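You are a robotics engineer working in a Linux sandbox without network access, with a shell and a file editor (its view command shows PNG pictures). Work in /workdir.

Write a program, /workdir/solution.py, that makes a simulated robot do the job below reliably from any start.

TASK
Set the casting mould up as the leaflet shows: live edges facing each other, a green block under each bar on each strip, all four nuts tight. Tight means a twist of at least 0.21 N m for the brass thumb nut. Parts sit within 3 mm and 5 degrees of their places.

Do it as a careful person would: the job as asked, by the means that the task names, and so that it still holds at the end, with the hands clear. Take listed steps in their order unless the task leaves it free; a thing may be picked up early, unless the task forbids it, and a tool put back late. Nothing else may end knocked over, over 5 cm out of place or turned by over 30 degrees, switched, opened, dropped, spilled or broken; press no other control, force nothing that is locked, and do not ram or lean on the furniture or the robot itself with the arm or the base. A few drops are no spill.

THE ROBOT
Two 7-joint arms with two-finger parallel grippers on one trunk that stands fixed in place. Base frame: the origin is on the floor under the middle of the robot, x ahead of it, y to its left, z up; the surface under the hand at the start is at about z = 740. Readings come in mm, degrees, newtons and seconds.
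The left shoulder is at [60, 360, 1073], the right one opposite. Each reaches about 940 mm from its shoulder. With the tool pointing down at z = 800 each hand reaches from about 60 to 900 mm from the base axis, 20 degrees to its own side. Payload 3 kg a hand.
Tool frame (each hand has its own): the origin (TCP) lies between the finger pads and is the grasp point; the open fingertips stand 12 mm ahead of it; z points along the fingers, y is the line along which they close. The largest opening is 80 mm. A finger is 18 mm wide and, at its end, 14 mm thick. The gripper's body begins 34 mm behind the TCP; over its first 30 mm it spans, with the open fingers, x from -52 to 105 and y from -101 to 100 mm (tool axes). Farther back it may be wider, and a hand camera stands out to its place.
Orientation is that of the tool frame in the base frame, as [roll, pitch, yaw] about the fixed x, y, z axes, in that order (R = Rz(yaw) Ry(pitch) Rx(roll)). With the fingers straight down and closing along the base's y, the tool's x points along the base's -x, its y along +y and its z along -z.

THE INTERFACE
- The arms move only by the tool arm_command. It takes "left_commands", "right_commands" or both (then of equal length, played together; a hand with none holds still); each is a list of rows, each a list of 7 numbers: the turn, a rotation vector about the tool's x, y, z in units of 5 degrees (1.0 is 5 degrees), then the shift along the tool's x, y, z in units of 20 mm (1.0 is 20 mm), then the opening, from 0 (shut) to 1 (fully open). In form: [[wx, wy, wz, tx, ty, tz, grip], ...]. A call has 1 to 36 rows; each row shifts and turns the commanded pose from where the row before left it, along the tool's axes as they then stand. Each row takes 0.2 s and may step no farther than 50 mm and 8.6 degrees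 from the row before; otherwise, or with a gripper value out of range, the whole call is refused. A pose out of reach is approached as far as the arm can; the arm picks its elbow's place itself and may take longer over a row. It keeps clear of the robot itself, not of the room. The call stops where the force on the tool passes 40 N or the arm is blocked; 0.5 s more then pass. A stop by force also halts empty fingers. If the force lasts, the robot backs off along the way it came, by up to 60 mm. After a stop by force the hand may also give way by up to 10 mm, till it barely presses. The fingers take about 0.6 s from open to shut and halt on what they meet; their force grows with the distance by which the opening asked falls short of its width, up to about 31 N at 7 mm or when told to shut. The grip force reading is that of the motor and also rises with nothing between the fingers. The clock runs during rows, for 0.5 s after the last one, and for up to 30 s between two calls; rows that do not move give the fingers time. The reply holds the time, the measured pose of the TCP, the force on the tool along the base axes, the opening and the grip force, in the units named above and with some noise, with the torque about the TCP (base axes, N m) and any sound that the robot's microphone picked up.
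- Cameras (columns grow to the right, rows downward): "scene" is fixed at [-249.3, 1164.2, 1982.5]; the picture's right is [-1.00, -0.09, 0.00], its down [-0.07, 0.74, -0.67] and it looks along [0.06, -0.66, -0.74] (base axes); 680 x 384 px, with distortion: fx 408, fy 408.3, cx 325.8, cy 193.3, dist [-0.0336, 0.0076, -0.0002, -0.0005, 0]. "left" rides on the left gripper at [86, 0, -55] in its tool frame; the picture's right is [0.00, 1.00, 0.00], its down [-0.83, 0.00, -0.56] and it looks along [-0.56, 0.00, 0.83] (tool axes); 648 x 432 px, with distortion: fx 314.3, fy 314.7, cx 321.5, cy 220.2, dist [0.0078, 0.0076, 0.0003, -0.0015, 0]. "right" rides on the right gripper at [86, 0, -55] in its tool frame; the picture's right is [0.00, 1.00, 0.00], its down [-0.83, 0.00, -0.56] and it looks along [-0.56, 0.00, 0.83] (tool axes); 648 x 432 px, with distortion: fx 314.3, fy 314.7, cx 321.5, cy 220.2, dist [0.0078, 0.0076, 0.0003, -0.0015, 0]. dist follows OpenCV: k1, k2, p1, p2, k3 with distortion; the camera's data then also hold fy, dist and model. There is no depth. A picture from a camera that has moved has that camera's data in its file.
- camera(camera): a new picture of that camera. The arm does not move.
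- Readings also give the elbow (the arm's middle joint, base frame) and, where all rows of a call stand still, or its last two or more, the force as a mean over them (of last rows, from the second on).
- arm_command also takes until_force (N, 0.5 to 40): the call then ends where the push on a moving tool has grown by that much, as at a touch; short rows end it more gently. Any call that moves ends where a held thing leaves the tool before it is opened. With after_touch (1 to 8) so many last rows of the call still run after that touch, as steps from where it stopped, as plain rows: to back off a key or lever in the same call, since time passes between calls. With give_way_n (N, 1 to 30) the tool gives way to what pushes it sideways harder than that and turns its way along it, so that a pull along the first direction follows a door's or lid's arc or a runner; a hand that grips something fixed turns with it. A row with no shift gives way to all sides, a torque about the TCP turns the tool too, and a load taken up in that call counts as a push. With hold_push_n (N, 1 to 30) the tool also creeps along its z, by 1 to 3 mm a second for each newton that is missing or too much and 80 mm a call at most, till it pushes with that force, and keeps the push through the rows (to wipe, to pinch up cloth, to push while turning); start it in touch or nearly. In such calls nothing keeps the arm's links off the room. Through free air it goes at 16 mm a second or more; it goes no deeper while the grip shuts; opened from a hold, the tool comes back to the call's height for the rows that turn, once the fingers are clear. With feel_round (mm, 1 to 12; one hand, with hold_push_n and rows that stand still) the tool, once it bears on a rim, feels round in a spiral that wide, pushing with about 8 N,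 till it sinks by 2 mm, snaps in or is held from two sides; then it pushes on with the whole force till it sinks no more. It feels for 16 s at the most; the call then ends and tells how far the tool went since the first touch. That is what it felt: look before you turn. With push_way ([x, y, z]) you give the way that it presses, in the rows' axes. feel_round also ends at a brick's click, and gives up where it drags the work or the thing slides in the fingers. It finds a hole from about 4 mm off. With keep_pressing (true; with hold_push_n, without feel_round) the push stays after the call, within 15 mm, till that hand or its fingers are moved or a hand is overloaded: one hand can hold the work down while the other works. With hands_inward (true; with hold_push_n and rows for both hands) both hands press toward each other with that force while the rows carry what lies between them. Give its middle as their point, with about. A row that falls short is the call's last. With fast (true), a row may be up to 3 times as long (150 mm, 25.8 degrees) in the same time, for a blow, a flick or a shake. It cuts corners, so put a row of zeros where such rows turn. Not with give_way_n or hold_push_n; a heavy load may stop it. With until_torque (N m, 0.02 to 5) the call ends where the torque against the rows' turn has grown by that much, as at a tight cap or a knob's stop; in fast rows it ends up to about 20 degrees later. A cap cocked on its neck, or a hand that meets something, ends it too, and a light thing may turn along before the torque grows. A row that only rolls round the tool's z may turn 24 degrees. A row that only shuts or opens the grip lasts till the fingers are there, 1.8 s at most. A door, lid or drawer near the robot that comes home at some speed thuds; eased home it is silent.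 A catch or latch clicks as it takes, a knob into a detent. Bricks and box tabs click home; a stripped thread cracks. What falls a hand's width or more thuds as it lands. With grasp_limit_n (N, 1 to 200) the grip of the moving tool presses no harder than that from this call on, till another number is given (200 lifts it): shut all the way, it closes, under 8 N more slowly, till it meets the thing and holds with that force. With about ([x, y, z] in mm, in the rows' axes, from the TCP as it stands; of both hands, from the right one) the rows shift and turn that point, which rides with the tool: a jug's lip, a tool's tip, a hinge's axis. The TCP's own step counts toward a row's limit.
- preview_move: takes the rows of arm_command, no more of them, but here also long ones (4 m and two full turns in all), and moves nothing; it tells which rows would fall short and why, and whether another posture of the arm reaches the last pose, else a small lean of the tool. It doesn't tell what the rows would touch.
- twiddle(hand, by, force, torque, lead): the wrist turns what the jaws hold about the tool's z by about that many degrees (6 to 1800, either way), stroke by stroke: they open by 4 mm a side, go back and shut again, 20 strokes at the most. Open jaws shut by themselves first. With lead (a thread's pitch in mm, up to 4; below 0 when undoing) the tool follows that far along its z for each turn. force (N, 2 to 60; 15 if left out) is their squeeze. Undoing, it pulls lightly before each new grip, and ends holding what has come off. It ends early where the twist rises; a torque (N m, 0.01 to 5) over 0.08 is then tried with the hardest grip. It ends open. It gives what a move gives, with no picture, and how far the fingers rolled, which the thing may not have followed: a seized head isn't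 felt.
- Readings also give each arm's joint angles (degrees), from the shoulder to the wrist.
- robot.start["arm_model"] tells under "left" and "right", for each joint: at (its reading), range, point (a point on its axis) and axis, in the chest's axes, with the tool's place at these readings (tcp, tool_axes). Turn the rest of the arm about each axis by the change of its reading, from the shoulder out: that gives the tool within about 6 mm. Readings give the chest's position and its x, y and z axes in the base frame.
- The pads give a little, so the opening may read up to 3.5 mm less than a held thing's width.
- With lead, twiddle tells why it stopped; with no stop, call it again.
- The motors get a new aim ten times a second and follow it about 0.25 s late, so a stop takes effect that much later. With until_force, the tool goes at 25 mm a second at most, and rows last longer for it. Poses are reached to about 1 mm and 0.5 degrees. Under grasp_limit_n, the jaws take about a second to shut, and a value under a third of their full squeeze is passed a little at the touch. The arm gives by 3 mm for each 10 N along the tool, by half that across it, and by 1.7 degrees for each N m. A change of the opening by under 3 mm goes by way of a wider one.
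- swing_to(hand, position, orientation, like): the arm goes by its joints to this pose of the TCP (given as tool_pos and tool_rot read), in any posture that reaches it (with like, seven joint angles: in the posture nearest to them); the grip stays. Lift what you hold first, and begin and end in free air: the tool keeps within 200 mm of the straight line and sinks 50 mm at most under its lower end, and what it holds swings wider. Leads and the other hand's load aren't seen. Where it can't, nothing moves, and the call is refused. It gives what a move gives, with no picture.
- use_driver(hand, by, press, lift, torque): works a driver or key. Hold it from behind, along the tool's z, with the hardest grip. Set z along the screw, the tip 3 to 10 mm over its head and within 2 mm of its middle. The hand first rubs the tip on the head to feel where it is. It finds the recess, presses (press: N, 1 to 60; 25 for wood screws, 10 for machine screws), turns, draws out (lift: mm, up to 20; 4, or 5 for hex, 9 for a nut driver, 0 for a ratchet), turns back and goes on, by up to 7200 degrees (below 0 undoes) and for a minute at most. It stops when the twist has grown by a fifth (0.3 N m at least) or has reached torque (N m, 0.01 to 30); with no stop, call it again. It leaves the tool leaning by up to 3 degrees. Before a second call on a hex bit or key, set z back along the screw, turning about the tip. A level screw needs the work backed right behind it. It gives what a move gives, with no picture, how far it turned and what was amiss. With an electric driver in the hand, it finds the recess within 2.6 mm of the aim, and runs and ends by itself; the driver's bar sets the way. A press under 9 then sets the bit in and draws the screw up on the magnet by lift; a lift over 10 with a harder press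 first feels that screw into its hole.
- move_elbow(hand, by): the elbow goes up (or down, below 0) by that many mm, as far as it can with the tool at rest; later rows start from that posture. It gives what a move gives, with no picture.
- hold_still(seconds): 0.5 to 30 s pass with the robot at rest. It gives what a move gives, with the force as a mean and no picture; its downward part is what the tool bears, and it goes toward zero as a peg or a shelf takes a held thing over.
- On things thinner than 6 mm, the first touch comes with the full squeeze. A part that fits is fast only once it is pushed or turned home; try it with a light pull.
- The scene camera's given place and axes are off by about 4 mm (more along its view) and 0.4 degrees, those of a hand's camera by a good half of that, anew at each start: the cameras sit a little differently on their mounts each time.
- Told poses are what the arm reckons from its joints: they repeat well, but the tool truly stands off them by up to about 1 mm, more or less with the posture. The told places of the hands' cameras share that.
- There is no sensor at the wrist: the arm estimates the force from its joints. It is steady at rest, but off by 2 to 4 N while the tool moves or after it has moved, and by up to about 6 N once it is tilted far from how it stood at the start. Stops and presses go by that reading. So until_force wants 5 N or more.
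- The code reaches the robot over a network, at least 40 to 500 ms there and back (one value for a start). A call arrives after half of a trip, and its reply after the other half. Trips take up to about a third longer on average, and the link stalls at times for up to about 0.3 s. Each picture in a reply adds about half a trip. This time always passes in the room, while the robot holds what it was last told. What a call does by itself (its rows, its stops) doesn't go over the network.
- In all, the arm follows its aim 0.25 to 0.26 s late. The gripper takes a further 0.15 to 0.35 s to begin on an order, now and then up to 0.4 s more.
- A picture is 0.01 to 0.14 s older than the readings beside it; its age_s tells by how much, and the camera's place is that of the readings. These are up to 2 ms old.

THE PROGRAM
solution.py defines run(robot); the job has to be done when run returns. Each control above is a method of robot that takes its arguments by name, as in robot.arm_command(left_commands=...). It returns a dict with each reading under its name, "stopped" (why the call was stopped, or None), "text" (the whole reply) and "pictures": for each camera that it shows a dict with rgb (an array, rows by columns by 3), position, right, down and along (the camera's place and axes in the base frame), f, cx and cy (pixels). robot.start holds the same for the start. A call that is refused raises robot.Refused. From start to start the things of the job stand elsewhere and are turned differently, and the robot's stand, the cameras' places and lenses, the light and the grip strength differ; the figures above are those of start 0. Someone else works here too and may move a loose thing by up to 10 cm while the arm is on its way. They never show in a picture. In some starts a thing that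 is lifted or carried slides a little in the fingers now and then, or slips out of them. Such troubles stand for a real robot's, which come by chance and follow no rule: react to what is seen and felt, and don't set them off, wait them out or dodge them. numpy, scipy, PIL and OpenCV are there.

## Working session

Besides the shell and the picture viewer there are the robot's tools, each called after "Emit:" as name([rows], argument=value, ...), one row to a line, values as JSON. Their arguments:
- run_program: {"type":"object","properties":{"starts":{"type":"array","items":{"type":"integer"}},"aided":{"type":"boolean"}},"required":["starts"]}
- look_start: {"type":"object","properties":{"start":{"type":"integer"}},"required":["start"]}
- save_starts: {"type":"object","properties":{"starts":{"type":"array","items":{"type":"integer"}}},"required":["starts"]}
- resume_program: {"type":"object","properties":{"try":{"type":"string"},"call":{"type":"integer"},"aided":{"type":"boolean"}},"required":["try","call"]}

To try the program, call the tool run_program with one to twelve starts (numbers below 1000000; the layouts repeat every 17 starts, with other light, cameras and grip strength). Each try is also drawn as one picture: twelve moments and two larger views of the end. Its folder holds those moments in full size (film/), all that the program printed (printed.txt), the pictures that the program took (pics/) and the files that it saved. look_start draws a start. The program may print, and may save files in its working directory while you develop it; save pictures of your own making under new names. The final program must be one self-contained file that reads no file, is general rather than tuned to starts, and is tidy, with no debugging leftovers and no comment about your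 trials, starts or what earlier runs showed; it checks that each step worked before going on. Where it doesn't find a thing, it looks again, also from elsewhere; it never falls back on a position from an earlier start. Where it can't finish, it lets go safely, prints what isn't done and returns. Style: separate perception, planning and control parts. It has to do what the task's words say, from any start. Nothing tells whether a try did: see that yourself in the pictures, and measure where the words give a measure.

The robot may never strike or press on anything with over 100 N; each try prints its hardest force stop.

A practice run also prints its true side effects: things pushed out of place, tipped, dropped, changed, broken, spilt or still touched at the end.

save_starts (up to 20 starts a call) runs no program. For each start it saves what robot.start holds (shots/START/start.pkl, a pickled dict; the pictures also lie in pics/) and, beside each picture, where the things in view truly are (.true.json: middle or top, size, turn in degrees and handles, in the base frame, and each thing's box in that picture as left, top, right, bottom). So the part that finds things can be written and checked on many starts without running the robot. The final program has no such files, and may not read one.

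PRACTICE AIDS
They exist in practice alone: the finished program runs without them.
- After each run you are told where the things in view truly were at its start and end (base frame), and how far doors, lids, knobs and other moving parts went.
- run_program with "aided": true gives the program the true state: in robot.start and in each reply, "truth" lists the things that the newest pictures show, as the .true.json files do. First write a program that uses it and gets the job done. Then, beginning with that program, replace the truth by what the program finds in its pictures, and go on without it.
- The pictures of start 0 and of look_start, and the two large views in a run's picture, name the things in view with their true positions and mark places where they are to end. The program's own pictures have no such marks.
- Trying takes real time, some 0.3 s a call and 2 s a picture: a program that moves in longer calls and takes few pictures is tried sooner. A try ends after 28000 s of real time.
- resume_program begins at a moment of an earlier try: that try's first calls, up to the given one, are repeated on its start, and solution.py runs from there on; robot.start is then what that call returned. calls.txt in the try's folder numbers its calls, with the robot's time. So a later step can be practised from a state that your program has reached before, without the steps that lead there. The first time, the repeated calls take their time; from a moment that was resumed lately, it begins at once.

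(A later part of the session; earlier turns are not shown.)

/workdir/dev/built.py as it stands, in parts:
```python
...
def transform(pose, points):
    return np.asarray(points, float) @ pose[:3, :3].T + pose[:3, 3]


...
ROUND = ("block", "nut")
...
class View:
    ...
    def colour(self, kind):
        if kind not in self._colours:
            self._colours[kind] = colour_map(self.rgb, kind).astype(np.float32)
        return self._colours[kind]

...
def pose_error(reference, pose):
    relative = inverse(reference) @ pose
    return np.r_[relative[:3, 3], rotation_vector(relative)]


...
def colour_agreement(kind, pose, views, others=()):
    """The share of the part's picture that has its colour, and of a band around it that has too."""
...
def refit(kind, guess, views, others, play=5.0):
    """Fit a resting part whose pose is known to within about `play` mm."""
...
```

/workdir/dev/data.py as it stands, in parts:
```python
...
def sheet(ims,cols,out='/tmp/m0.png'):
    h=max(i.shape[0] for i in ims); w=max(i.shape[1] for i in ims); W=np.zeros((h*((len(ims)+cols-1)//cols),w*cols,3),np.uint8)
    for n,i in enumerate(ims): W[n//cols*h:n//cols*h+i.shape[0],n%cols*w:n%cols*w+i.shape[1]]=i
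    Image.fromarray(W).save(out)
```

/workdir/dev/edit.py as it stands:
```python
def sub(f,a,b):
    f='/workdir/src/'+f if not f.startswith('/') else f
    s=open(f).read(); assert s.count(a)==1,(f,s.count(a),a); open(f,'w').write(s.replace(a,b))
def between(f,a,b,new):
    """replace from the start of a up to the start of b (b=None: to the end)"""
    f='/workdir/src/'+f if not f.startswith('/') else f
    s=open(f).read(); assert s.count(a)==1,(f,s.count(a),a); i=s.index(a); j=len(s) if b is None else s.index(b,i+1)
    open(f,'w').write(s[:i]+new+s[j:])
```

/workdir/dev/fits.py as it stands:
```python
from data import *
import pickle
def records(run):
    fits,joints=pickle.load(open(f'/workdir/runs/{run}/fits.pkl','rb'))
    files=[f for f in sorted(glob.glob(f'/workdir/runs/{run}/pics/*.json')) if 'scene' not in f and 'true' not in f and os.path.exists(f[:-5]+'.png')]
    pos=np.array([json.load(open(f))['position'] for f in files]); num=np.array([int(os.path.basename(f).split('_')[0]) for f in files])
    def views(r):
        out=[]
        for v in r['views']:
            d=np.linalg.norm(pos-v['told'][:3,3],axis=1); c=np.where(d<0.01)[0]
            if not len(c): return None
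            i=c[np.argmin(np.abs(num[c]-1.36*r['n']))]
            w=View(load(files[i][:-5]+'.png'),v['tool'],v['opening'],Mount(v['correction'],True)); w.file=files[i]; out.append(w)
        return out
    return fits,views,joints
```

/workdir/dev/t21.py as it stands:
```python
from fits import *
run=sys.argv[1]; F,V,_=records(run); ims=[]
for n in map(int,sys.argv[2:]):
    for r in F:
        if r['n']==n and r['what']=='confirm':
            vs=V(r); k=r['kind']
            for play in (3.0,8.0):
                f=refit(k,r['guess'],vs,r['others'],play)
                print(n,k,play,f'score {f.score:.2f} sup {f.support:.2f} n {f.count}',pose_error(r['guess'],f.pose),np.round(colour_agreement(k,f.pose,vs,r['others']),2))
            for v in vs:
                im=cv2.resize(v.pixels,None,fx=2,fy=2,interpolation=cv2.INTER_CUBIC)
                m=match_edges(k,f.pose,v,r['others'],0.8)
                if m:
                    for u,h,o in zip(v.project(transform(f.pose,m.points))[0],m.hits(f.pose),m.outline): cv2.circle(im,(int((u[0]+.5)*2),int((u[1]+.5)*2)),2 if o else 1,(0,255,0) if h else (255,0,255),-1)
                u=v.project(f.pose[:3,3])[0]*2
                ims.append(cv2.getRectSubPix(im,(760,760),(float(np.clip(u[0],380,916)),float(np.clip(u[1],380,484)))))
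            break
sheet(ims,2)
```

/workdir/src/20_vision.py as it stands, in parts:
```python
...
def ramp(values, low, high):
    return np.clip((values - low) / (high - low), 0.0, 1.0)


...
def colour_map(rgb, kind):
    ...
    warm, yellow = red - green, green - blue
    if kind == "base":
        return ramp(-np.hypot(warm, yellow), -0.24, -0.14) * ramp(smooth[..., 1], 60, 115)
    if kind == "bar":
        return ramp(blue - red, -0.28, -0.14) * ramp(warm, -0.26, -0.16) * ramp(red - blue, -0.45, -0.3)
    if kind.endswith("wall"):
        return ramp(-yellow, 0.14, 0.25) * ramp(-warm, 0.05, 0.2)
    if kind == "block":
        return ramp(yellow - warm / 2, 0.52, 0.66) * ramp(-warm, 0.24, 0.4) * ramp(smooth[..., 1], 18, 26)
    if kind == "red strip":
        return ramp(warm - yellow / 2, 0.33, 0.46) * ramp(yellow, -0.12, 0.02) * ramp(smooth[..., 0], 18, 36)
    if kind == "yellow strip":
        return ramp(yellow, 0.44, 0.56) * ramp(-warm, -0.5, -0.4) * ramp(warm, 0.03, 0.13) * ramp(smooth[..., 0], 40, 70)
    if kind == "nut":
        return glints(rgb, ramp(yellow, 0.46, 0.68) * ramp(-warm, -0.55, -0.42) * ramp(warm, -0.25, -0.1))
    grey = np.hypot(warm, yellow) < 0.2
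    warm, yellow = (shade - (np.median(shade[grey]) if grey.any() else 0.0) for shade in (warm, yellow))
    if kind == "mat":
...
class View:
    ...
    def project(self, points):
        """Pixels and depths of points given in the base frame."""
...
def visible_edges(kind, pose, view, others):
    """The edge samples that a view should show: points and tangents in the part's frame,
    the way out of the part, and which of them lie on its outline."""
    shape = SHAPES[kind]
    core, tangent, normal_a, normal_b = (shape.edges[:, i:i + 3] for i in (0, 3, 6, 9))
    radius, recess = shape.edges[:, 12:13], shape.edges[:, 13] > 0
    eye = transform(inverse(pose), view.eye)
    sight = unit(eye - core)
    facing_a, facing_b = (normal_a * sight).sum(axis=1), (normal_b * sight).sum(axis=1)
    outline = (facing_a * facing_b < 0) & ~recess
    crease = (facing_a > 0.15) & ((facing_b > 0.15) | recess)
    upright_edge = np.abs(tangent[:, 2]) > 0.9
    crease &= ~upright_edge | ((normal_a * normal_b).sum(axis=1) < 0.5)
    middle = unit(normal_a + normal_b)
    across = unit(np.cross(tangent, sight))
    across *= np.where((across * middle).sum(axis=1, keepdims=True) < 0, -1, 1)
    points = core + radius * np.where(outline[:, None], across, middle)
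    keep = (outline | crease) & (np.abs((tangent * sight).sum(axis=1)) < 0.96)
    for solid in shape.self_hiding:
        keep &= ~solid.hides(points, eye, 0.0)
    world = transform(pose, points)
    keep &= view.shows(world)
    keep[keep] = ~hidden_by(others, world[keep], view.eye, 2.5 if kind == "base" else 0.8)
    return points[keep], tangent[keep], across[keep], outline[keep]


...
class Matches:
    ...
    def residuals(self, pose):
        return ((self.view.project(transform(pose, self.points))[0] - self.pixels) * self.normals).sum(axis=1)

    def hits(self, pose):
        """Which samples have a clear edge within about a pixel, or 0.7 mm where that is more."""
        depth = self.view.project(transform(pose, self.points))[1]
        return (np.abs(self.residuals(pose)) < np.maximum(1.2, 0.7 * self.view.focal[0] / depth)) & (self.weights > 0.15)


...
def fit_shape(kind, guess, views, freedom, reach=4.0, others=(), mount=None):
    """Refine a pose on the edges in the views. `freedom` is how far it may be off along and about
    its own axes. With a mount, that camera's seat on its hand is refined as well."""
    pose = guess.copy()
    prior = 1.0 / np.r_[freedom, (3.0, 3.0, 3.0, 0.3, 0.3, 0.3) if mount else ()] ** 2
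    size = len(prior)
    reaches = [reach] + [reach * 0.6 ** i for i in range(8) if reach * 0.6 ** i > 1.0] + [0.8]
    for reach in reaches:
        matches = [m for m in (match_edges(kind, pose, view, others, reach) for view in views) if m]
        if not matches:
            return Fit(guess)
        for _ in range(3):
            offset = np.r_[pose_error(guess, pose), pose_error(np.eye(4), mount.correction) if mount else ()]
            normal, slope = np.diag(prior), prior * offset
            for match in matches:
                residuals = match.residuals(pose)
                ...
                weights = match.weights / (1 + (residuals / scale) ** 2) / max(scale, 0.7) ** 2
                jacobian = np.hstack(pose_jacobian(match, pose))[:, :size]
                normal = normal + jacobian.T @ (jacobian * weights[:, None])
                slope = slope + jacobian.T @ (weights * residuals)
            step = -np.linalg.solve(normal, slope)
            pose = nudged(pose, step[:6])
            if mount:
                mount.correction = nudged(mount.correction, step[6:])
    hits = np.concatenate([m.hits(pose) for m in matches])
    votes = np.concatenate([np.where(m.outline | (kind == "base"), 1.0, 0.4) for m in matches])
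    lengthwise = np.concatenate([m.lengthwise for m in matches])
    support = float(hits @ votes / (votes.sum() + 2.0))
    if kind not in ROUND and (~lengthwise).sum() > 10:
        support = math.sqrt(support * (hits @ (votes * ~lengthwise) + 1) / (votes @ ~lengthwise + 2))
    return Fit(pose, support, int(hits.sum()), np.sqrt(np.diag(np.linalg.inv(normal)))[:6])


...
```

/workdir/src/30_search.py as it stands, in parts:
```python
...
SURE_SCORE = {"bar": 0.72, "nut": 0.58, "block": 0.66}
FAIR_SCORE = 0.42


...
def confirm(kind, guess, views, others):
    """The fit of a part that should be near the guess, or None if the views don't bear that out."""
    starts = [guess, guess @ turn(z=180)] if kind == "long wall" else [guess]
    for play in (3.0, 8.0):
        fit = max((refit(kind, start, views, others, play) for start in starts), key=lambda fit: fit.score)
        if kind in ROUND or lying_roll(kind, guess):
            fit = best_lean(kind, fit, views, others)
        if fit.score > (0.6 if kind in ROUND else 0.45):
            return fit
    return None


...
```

```bash
cd /workdir/dev && cat > e40.py <<'EOF'
from edit import *
sub('20_vision.py','''        return ramp(yellow - warm / 2, 0.52, 0.66) * ramp(-warm, 0.24, 0.4) * ramp(smooth[..., 1], 18, 26)
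''','''        sheen = 0.11 * ramp(smooth[..., 1], 90, 145)
        return ramp(yellow - warm / 2 + sheen, 0.52, 0.64) * ramp(-warm, 0.24, 0.4) * ramp(smooth[..., 1], 18, 26)
''')
sub('20_vision.py','''    keep = (outline | crease) & (np.abs((tangent * sight).sum(axis=1)) < 0.96)
''','''    keep = (outline | crease) & (np.abs((tangent * sight).sum(axis=1)) < 0.96)
    if kind.endswith("strip"):
        dark_bark = np.where(facing_a > 0, normal_a[:, 1], normal_b[:, 1]) < -0.5
        keep &= ~(outline & dark_bark)
''')
sub('20_vision.py','''    def hits(self, pose):
        """Which samples have a clear edge within about a pixel, or 0.7 mm where that is more."""
        depth = self.view.project(transform(pose, self.points))[1]
        return (np.abs(self.residuals(pose)) < np.maximum(1.2, 0.7 * self.view.focal[0] / depth)) & (self.weights > 0.15)
''','''    def hits(self, pose, tolerance):
        """Which samples have a clear edge within about a pixel, or the tolerance in mm where that is more."""
        depth = self.view.project(transform(pose, self.points))[1]
        limit = np.maximum(1.2, tolerance * self.view.focal[0] / depth)
        return (np.abs(self.residuals(pose)) < limit) & (self.weights > 0.15)
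''')
sub('20_vision.py','''    reaches = [reach] + [reach * 0.6 ** i for i in range(8) if reach * 0.6 ** i > 1.0] + [0.8]
''','''    tolerance = 0.7 if len(views) == 1 or kind in ROUND else 1.1
    reaches = [reach] + [reach * 0.6 ** i for i in range(8) if reach * 0.6 ** i > tolerance + 0.3] + [tolerance + 0.1]
''')
sub('20_vision.py','m.hits(pose) for','m.hits(pose, tolerance) for')
sub('30_search.py','''        if fit.score > (0.6 if kind in ROUND else 0.45):''','''        if fit.score > CONFIRMING_SCORE.get(kind, 0.55):''')
sub('30_search.py','''FAIR_SCORE = 0.42
''','''CONFIRMING_SCORE = {"bar": 0.62, "long wall": 0.45, "short wall": 0.45}
FAIR_SCORE = 0.42
''')
EOF
python3 e40.py && sed -i 's/m.hits(f.pose)/m.hits(f.pose,1.1)/' t21.py && ./build.sh dev/log.py && python3 t25.py; INSP=1 FROM=031 python3 t25.py | cut -c1-260
```

```text
yellow strip 19 good score pct [0.75 0.81 0.95 0.97] old [0.55 0.59 0.63 0.67] err [1.09 2.23]
       0
red strip 38 good score pct [0.7  0.75 0.94 0.95] old [0.   0.   0.61 0.62] err [1.13 2.09]
      026_10@56:s-0.46,e30 031_23@56:s-0.11,e34 031_28@76:s-0.52,e10 031_32@68:s-0.14,e65 4
long wall 48 good score pct [0.48 0.59 0.65 0.73] old [0.   0.47 0.57 0.64] err [1.33 1.91]
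       0
short wall 30 good score pct [0.61 0.64 0.76 0.86] old [0.61 0.63 0.74 0.84] err [1.67 2.44]
       0
block 62 good score pct [0.59 0.65 0.8  0.88] old [0.   0.   0.78 0.89] err [1.12 1.62]
      026_6@465:s-0.10,e14 031_25@384:s-0.01,e15 031_27@291:s-0.52,e1 3
bar 30 good score pct [0.85 0.86 0.89 0.91] old [0.83 0.83 0.86 0.89] err [1.54 2.42]
      031_21@548:s-0.00,e84 031_29@343:s-0.49,e59 031_29@365:s-0.14,e57 3
nut 61 good score pct [0.68 0.72 0.83 0.85] old [0.68 0.72 0.83 0.85] err [1.12 1.85]
       0
yellow strip 42 good score pct [0.56 0.61 0.8  0.88] old [0.45 0.49 0.63 0.69] err [1.29 1.76]
      031_21@487:s-0.39,e1 031_21@584:s-0.19,e1 031_21@824:s-0.24,e1 031_28@397:s-0.51,e1 031_28@545:s-0.15,e1 031_28@815:s-0.28,e1 6
red strip 42 good score pct [0.75 0.78 0.92 0.94] old [0.48 0.66 0.74 0.8 ] err [1.28 1.87]
       0
long wall 68 good score pct [0.58 0.69 0.76 0.82] old [0.49 0.63 0.72 0.79] err [1.2  1.92]
       0
short wall 48 good score pct [0.84 0.87 0.93 0.95] old [0.84 0.86 0.93 0.95] err [1.93 2.77]
      031_32@640:s0.96,e5 1
block 68 good score pct [0.55 0.59 0.71 0.84] old [0.   0.53 0.69 0.82] err [1.27 2.6 ]
      031_21@584:s-0.00,e1 031_21@584:s-0.16,e1 031_21@584:s-0.44,e1 031_21@824:s-0.00,e1 031_21@824:s-0.05,e3 031_21@824:s-0.00,e1 031_25@476:s-0.00,e2 031_25@476:s-0.02,e1 031_25@726:s-0.00,e1 031_25@726:s-0.21,e1 031_25@726:s-0.00,e1 031_28@545:s-0.52,e1 03
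bar 22 good score pct [0.82 0.86 0.91 0.94] old [0.66 0.69 0.78 0.88] err [1.52 2.92]
       0
```

```bash
cd /workdir/dev && python3 t21.py 031_start27 291 && cp /tmp/m0.png /tmp/m1.png && cat > t26.py <<'EOF'
from fits import *
run=sys.argv[1]; k=sys.argv[2]; F,V,_=records(run); ims=[]
for n in map(int,sys.argv[3:]):
    for r in F:
        if r['n']==n and r['kind']==k:
            vs=V(r); f=refit(k,r['guess'],vs,r['others'],3.0)
            print(n,k,f'score {f.score:.2f} sup {f.support:.2f} n {f.count}',pose_error(r['guess'],f.pose),np.round(colour_agreement(k,f.pose,vs,r['others']),2))
            for v in vs:
                ims+= [v.pixels,np.dstack([v.colour(k)*255]*3).astype(np.uint8)]
            break
sheet(ims,2)
EOF
python3 t26.py 031_start27 block 291; cp /tmp/m0.png /tmp/m1.png; python3 t26.py 031_start21 'yellow strip' 487
```

```text
291 block 3.0 score 0.52 sup 0.60 n 63 [ 1.55  1.    0.36 -2.94 -1.64 -0.  ] [0.67 0.  ]
291 block 8.0 score 0.54 sup 0.61 n 63 [ 1.64  0.85 -0.14 -3.2  -1.05 -0.01] [0.68 0.  ]
291 block score 0.52 sup 0.60 n 63 [ 1.55  1.    0.36 -2.94 -1.64 -0.  ] [0.67 0.  ]
487 yellow strip score 0.39 sup 0.52 n 75 [-0.21 -0.48  0.81 -0.02  0.37  0.34] [0.54 0.  ]
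```

View /tmp/m1.png

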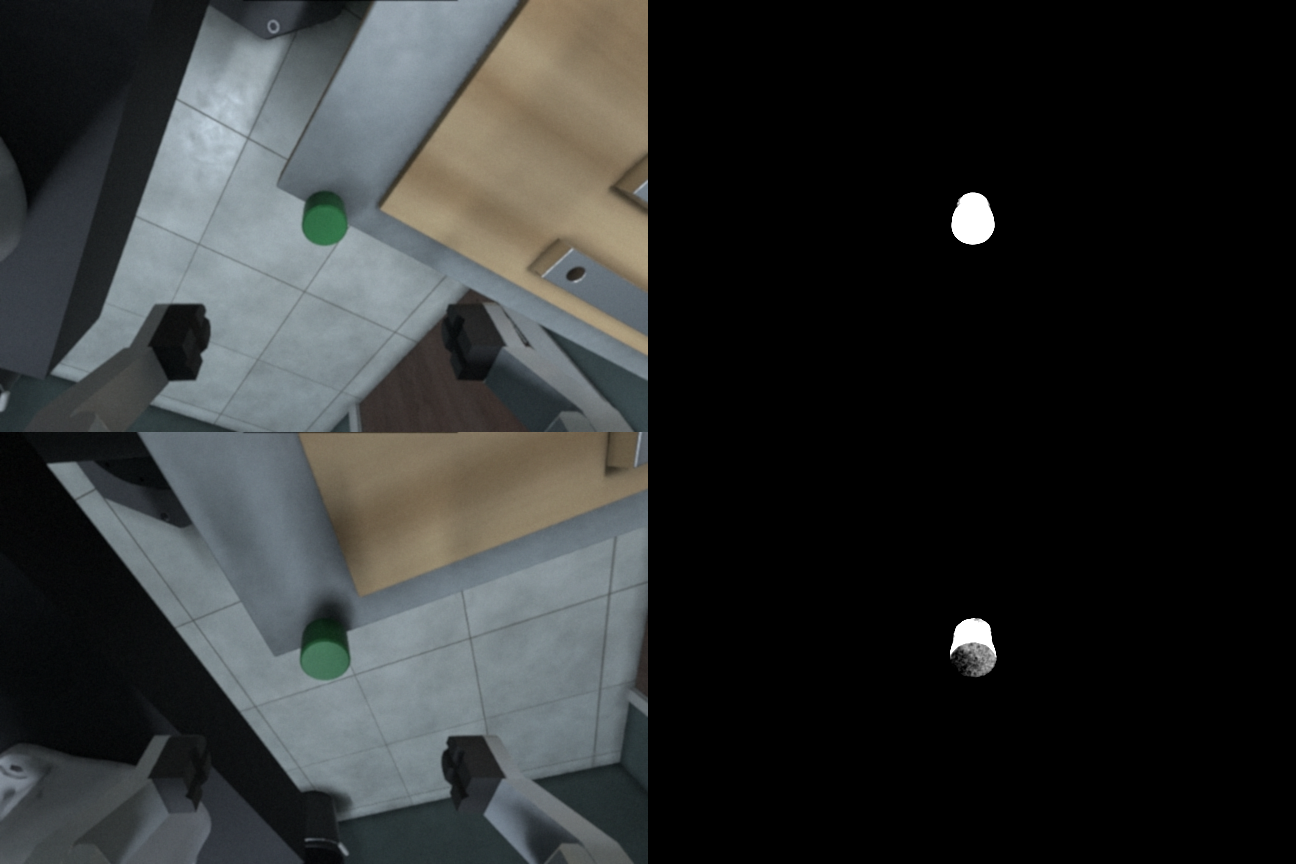

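View /tmp/m0.png

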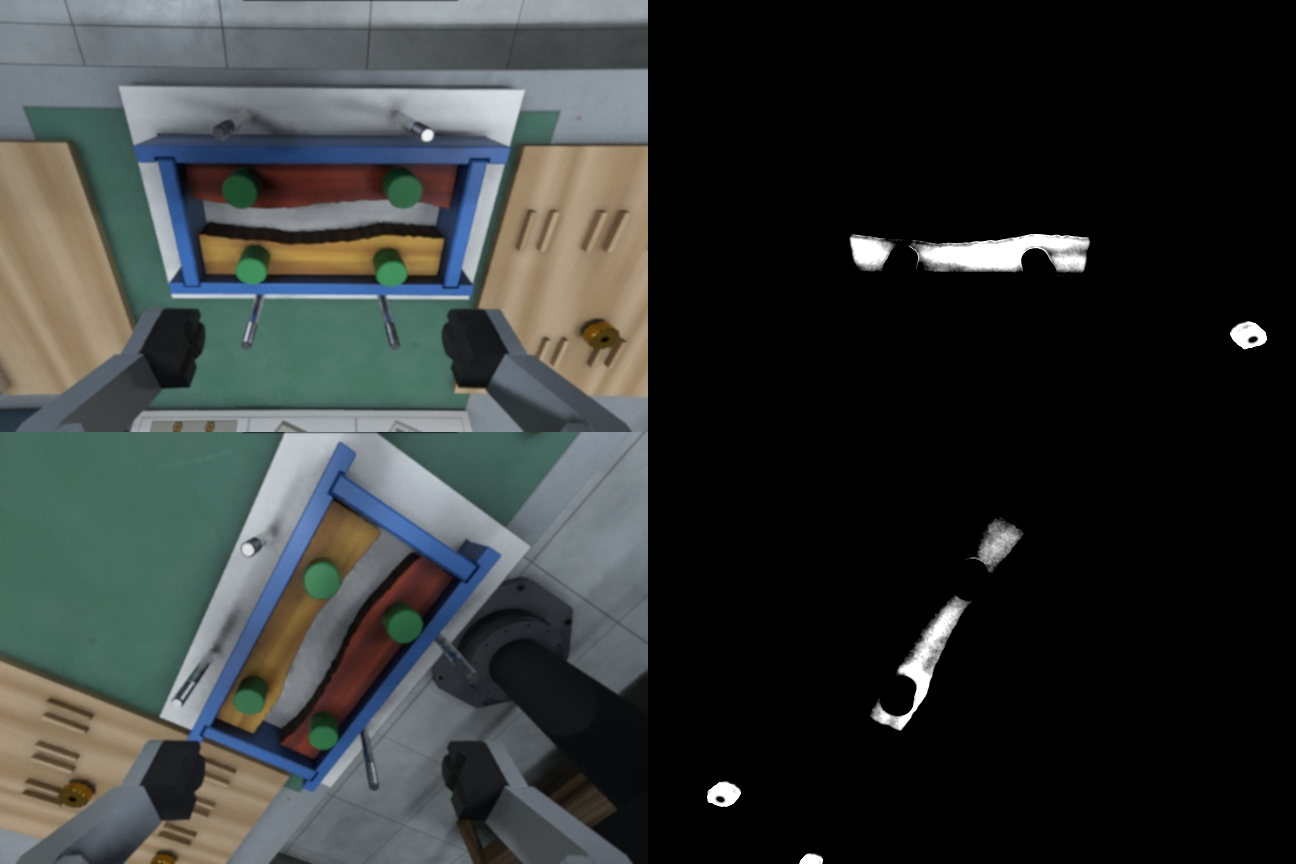

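```bash
cd /workdir && grep -a -A24 '^\[120|' runs/031_start27/printed.txt | cut -c1-190; echo; grep -a -n 'long wall\|press\|lower' runs/031_start28/printed.txt | sed -n 5,75p | cut -c1-190
```

```text
[120|184] plan long wall [273.6 430.3 765. ] h-89.8 t2.1 left c57 hold[-73.5   0.   22.8] p12 tw[103.5  -0.5  18.2] -> slot [428.4 198.2 772.6]
[126|194]  confirm long wall [272.4 428.5 760.3] h-89.6 t0.3 s0.70 d[ 2.  -1.2 -4.7  0.9 -1.7  0.2] ERR[-0.6  0.5 -0.7] t0
[126|194] plan long wall [272.4 428.5 761. ] h-89.6 t0.0 left c58 hold[-73.5   0.   22.8] p12 tw[103.3  -2.6  18.2] -> slot [428.4 198.2 772.6]
[129|200]   lower gap 0.7 xy [0.8 0.3] F [ 1.3 -1.7 -0.5] T [2.4 1.2 1.3] 
[130|201]   close w 11.8 F [ 2.1 -1.9  1.1] Tz 0.08
[130|201]   take left [-73.8   0.   24.1] planned [-73.5   0.   22.8] J [-70.2   6.3  33.  167.9  -4.5  25.3  59.2]
[135|212]  held long wall s0.56 n34 d(tool)[-0.1  0.4  0.3] rot[ 0.8 -0.2 -0.2] in tool [67.   0.  39.3] ERR[0.5 1.4 0.7] t1
[137|214]  held long wall s0.59 n34 d(tool)[-0.1  0.2  0.1] rot[ 0.3  0.2 -0.1] in tool [67.   0.2 39.3] ERR[0.5 1.6 1. ] t1
[139|217]   lower gap 0.7 xy [-0.1 -0.3] F [1.8 0.3 0. ] T [-1.6  0.9  1.6] 
[141|220]   lower gap 1.1 xy [-0.2 -0.2] F [0.6 0.7 0.5] T [ 0.  -0.5  0.8] 
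[149|228]  base [483.8 195.2 758.3] h-92.4 t0.0 d [ 0.4 -0.7  0.3  0. ]  ERR[-0.2  0.2  0.3] t0
[149|228]  sits long wall False [-1.4 56.9 17.2] h-0.1 t1.9
a long wall doesn't sit right
[149|228]  sits long wall True [ -0.6 -56.1  14.4] h-179.8 t0.2
[149|228] plan long wall [540.7 194.2 775.5] h-92.5 t1.9 left c9 hold[ 0.  0. 23.] p0 tw[-28.4   1.7  -0.9] -> slot [539.8 192.9 773.3]
[155|235]  base [484.4 195.6 758. ] h-92.4 t0.0 d [-0.4  0.6 -0.3  0. ]  ERR[ 0.4  0.6 -0. ] t0
[155|235]  confirm long wall [541.2 194.7 774.9] h-92.5 t1.6 s0.88 d[-0.5  0.5 -0.6 -0.4 -0.1  0. ] ERR[ 1.2  0.7 -1.1] t1
[155|235] plan long wall [541.2 194.7 772.9] h-92.5 t1.6 left c12 hold[ 0.  0. 23.] p0 tw[-28.5   1.5  -0.5] -> slot [540.3 193.3 773. ]
[158|241]   lower gap 0.3 xy [ 0.5 -0.7] F [ 1.1 -1.2  0.6] T [1.9 0.5 1.4] 
[159|242]   close w 11.8 F [-0.1 -1.3  0.9] Tz 0.19
[159|242]   take left [ 0.7  0.  23.4] planned [ 0.  0. 23.] J [-28.9  34.   43.6 131.2 -50.2  32.2 -38. ]
[163|245]  held long wall s0.76 n26 d(tool)[ 0.   0.2 -0.1] rot[-0.3  0.1 -0.1] in tool [ 0.7  0.3 23.3] ERR[1.1 1.2 2.7] t1
[165|247]  held long wall s0.69 n27 d(tool)[ 0.   0.1 -0. ] rot[-0.1  0.  -0. ] in tool [ 0.7  0.4 23.2] ERR[0.9 1.2 2.9] t1
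[167|250]   lower gap 0.5 xy [ 0.6 -0.6] F [-0.3 -1.7 -1.3] T [ 2.1 -1.8  0.7] 
[169|253]   lower gap 0.1 xy [ 0.4 -0.3] F [-0.9 -2.  -0.9] T [ 2.4 -2.7  0.6] 

32:[113|202] plan long wall [301.1 134.6 761. ] h75.5 t0.0 left c6 hold[ 0.  0. 23.] p0 tw[-16.4  -0.   -0. ] -> slot [401.8 100.3 772.4]
33:[121|220]  confirm long wall [301.2 134.1 761.1] h75.7 t0.6 s0.77 d[-0.5 -0.1  0.1 -0.6 -0.   0.1] ERR[0.2 0.1 0.1] t0
34:[121|220] plan long wall [301.2 134.1 761. ] h75.7 t0.0 left c6 hold[ 0.  0. 23.] p0 tw[-16.2  -0.   -0. ] -> slot [401.8 100.3 772.4]
35:[124|227]   lower gap -0.1 xy [-0.7 -0.7] F [-1.8 -1.5  1. ] T [ 3.3 -0.8  2.1] 
38:[129|232]  held long wall s0.76 n25 d(tool)[ 0.  -0.3  0.3] rot[-0.4  0.3  0.1] in tool [ 0.8 -0.2 23.3] ERR[-0.1 -0.4  0.6] t0
40:[131|235]  held long wall s0.76 n25 d(tool)[-0.   0.3 -0. ] rot[ 0.3 -0.2  0. ] in tool [ 0.8  0.1 23.3] ERR[-0.  -0.1  0.1] t0
41:[133|239]   lower gap 0.3 xy [-0.2 -0. ] F [-0.4  2.2  1.1] T [-1.3 -1.1  1.2] 
42:[135|242]   lower gap 0.5 xy [-0.7  0.2] F [0.1 1.5 0.6] T [-2.5 -2.   2.1] 
43:[137|245] plan long wall [602.1 105.4 761. ] h89.6 t0.0 right c38 hold[-24.   0.  23.] p0 tw[ 5.4 -4.5 -5.4] -> STAGE [456. -76. 761.]
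44:[145|264]  confirm long wall [601.7 105.3 759.8] h89.3 t0.6 s0.68 d[-0.1  0.3 -1.2 -0.6  0.1 -0.3] ERR[-0.3  0.3 -1.2] t0
45:[145|264] plan long wall [601.7 105.3 761. ] h89.3 t0.0 right c38 hold[-24.   0.  23.] p0 tw[ 5.1 -4.5 -5.4] -> STAGE [456. -76. 761.]
46:[148|277]   lower gap 0.5 xy [-0.1 -0.2] F [-2.5  0.2 -0.4] T [-0.9 -2.9 -0.6] 
49:[153|288]   lower gap 2.7 xy [-0.2  0.2] F [-0.2 -1.2 -0.1] T [ 0.4 -1.4 -0.5] stopped in row 8 (
50:[155|291] plan long wall [455.7 -75.7 761. ] h0.1 t0.0 left c8 hold[ 0.  0. 23.] p0 tw[92.9  0.   0. ] -> slot [513.9  98.2 773.5]
51:[163|303]  confirm long wall [455.7 -75.5 760.7] h0.3 t0.6 s0.77 d[-0.   0.2 -0.3 -0.6  0.1  0.1] ERR[ 0.7 -0.5 -0.3] t0
52:[163|303] plan long wall [455.7 -75.5 761. ] h0.3 t0.0 left c8 hold[ 0.  0. 23.] p0 tw[93.  0.  0.] -> slot [513.9  98.2 773.5]
53:[166|310]   lower gap -0.0 xy [0.8 0.6] F [-0.3  0.3  0.5] T [ 0.7 -0.9  1. ] 
56:[171|317]  held long wall s0.76 n28 d(tool)[ 0.  -0.2  5.9] rot[ 0.2 -0.3  0.1] in tool [ 0.9 -0.3 29.1] ERR[-0.9 -0.   1. ] t0
58:[173|320]  held long wall s0.76 n28 d(tool)[-0.  -0.2  0.2] rot[ 0.2 -0.1 -0.1] in tool [ 0.9 -0.5 29.2] ERR[-1.2  0.2  1. ] t1
59:[175|324]   lower gap 0.8 xy [0.2 0.5] F [ 0.7  1.4 -0.2] T [0.8 0.3 1.3] 
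60:[177|328]   lower gap 2.3 xy [-0.2  0.9] F [0.4 2.4 0.7] T [2.4 0.3 0.4] 
61:[185|338]  sits long wall True [ -0.7 -56.4  14.7] h179.9 t0.1
62:[185|338]  sits long wall False [-2.3 56.6 17.4] h0.0 t1.9
63:a long wall doesn't sit right
64:[185|338] plan long wall [514.4  99.9 775.9] h-91.2 t1.9 left c9 hold[ 0.  0. 23.] p0 tw[-16.3   1.9  -0.4] -> slot [513.8  97.6 773.5]
66:[193|352]  confirm long wall [514.8  99.6 776.5] h-91.1 t2.2 s0.84 d[0.2 0.3 0.5 0.1 0.3 0.1] ERR[ 0.8 -0.4  0.5] t1
67:[193|352] plan long wall [514.8  99.6 773.9] h-91.1 t2.2 left c12 hold[ 0.  0. 23.] p0 tw[-16.2   2.2  -0.3] -> slot [514.5  97.5 773.4]
68:[196|359]   lower gap -0.5 xy [-0.6 -0.4] F [0.5 0.8 2. ] T [ 0.4 -1.3  2.4] 
71:[201|364]  held long wall s0.76 n25 d(tool)[-0.  -0.3 -0.1] rot[ 0.3  0.1 -0.1] in tool [ 0.4 -0.2 22.7] ERR[-0.6 -0.4  2. ] t0
72:[203|366]  held long wall s0.76 n25 d(tool)[ 0.  -0.1  0. ] rot[ 0.1 -0.1 -0. ] in tool [ 0.4 -0.3 22.8] ERR[ 0.1 -0.8  2.1] t1
73:[205|371]   lower gap 0.4 xy [-0.8 -0.1] F [1.1 0.8 0.6] T [0.3 0.4 2.4] 
74:[207|374]   lower gap 2.0 xy [-0.3 -0.3] F [0.2 1.7 3.9] T [ 2.  -1.4  1.2] 
75:[215|384]  sits long wall True [ -0.3 -56.3  14.6] h179.9 t0.2
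76:[215|384]  sits long wall False [-1.  56.  17.1] h-0.2 t1.9
77:a long wall doesn't sit right
78:[215|384] plan long wall [513.7  98.9 775.7] h-91.4 t1.9 left c9 hold[ 0.  0. 23.] p0 tw[-16.4   1.8  -0.4] -> slot [513.6  98.  773.5]
79:[221|392]  confirm long wall [513.7  98.7 775.8] h-91.3 t1.6 s0.93 d[ 0.2  0.   0.1 -0.7  0.1  0.1] ERR[-0.3 -0.3 -0.2] t1
80:[221|392] plan long wall [513.7  98.7 773.4] h-91.3 t1.6 left c11 hold[ 0.  0. 23.] p0 tw[-16.3   1.6   0.3] -> slot [514.   97.8 773.2]
81:[224|399]   lower gap 0.1 xy [-0.5  0.6] F [0.8 1.7 0.8] T [ 0.1 -0.2  1.8] 
84:[229|405]  held long wall s0.76 n26 d(tool)[-0.  -0.1 -0.3] rot[0.  0.4 0.1] in tool [-0.7  0.  22.9] ERR[-0.5 -0.1  2.2] t0
85:[231|407]  held long wall s0.76 n26 d(tool)[ 0.  -0.1  0. ] rot[ 0.1 -0.1  0. ] in tool [-0.6 -0.1 23. ] ERR[-0.3 -0.8  2.1] t0
86:[233|411]   lower gap 0.6 xy [-0.5 -0.1] F [-2.2  0.2 -1.4] T [ 1.1 -1.8  3. ] 
87:[235|415]   lower gap 1.0 xy [-0.3  0.2] F [-1.2  1.7  0.1] T [ 0.1 -2.7  3.3] 
88:[243|426]  sits long wall True [ -0.5 -56.3  14.6] h179.9 t0.3
89:[243|426]  sits long wall True [-0.3 56.1 14.2] h-0.2 t1.3
93:[252|441]   lower gap -0.6 xy [ 0.1 -0.4] F [0.2 1.7 1. ] T [-0.5 -0.8  2.9] 
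98:[261|457]   lower gap -0.4 xy [-0.8  0.5] F [-1.   0.   0.1] T [ 1.1 -1.1  1.5] 
102:[272|474]   lower gap 0.5 xy [-0.1  0.3] F [0.4 1.5 2.1] T [ 0.8 -0.5  2. ] 
107:[281|493]   lower gap 2.8 xy [ 0.9 -0.2] F [1.3 1.  2.4] T [ 0.5 -0.1  1.4] stopped in row 24 
108:[282|495]   press [ 0.9 -0.4  2.2] F [ 1.8 -1.2  5.1] T [2.9 0.5 0. ] 
109:[283|496]   press [-0.4 -1.1  2. ] F [-0.6 -1.1  7.1] T [ 2.  -0.2  0.7] 
110:[284|498]   press [-0.5 -0.6  1.6] F [-1.9 -0.1  7. ] T [-0.5 -1.4  1.2] 
111:[285|500]   press [0.2 0.2 1.8] F [-0.5  0.9  6.9] T [ 1.4 -0.8  0. ] 
112:[286|502]   press [0.9 0.8 1.7] F [-0.2  3.4  4.7] T [ 2.2 -1.5  0.5] 
113:[287|503]   press [1.2 0.6 1.8] F [1.8 1.2 6.3] T [2.2 0.1 0.3] 
114:[288|505]   press [ 1.4 -0.6  1.7] F [ 2.7 -1.3  7.7] T [ 0.8 -0.3 -1.7] 
115:[289|507]   press [ 0.2 -1.9  1.7] F [ 1.8 -3.8  5.8] T [-0.1 -0.3  0.2] 
116:[290|508]   press [-1.1 -2.   1.7] F [-2.4 -2.7  7.8] T [-1.  -1.6  0.8] 
117:[291|510]   press [-1.2 -1.1  1.9] F [-2.5 -1.3  5. ] T [-1.  -0.5 -2.1] 
118:[292|512]   press [-0.5  0.4  1.9] F [-3.8  2.2  6.9] T [-1.4 -0.6 -0.3] 
119:[293|514]   press [0.1 1.7 1.9] F [-1.9  3.9  5.1] T [ 0.4 -1.3  0.8] 
120:[294|515]   press [1.6 1.8 1.7] F [-1.1  6.5  6.5] T [ 0.4 -1.6 -0.2] 
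121:[295|517]   press [1.7 1.5 1.6] F [-0.5  3.9  6.4] T [ 0.9 -1.7  0.3] 
122:[296|519]   press [1.5 0.5 1.8] F [1.2 0.1 7.3] T [ 2.5 -1.5  0.7] 
128:[316|552]   lower gap 0.6 xy [0.8 0.2] F [-0.1 -1.9  0.9] T [ 1.1 -1.2 -0.5] 
133:[325|567]   lower gap 0.5 xy [0.1 0.4] F [-1.3  0.  -0.3] T [-0.6 -1.4  0.5] 
137:[340|600]   lower gap 0.3 xy [-0. -1.] F [0.1 0.7 1. ] T [ 0.3 -0.1  1.8] 
142:[349|616]   lower gap 1.7 xy [ 0.8 -0.2] F [-1.   1.1  1.9] T [ 0.6 -1.8 -1. ] stopped in row 9 (
146:[360|636]   lower gap -0.0 xy [-0.8  0.5] F [-2.5  0.   1.6] T [ 1.6 -1.7  0.1] 
151:[369|653]   lower gap 0.6 xy [0.1 0.3] F [0.5 1.8 1.7] T [-1.5  0.3  1.2] stopped in row 9 (
155:[380|671]   lower gap -1.0 xy [-0.   0.9] F [-0.7  0.8  0.8] T [ 0.9 -0.9  1.4] 
```

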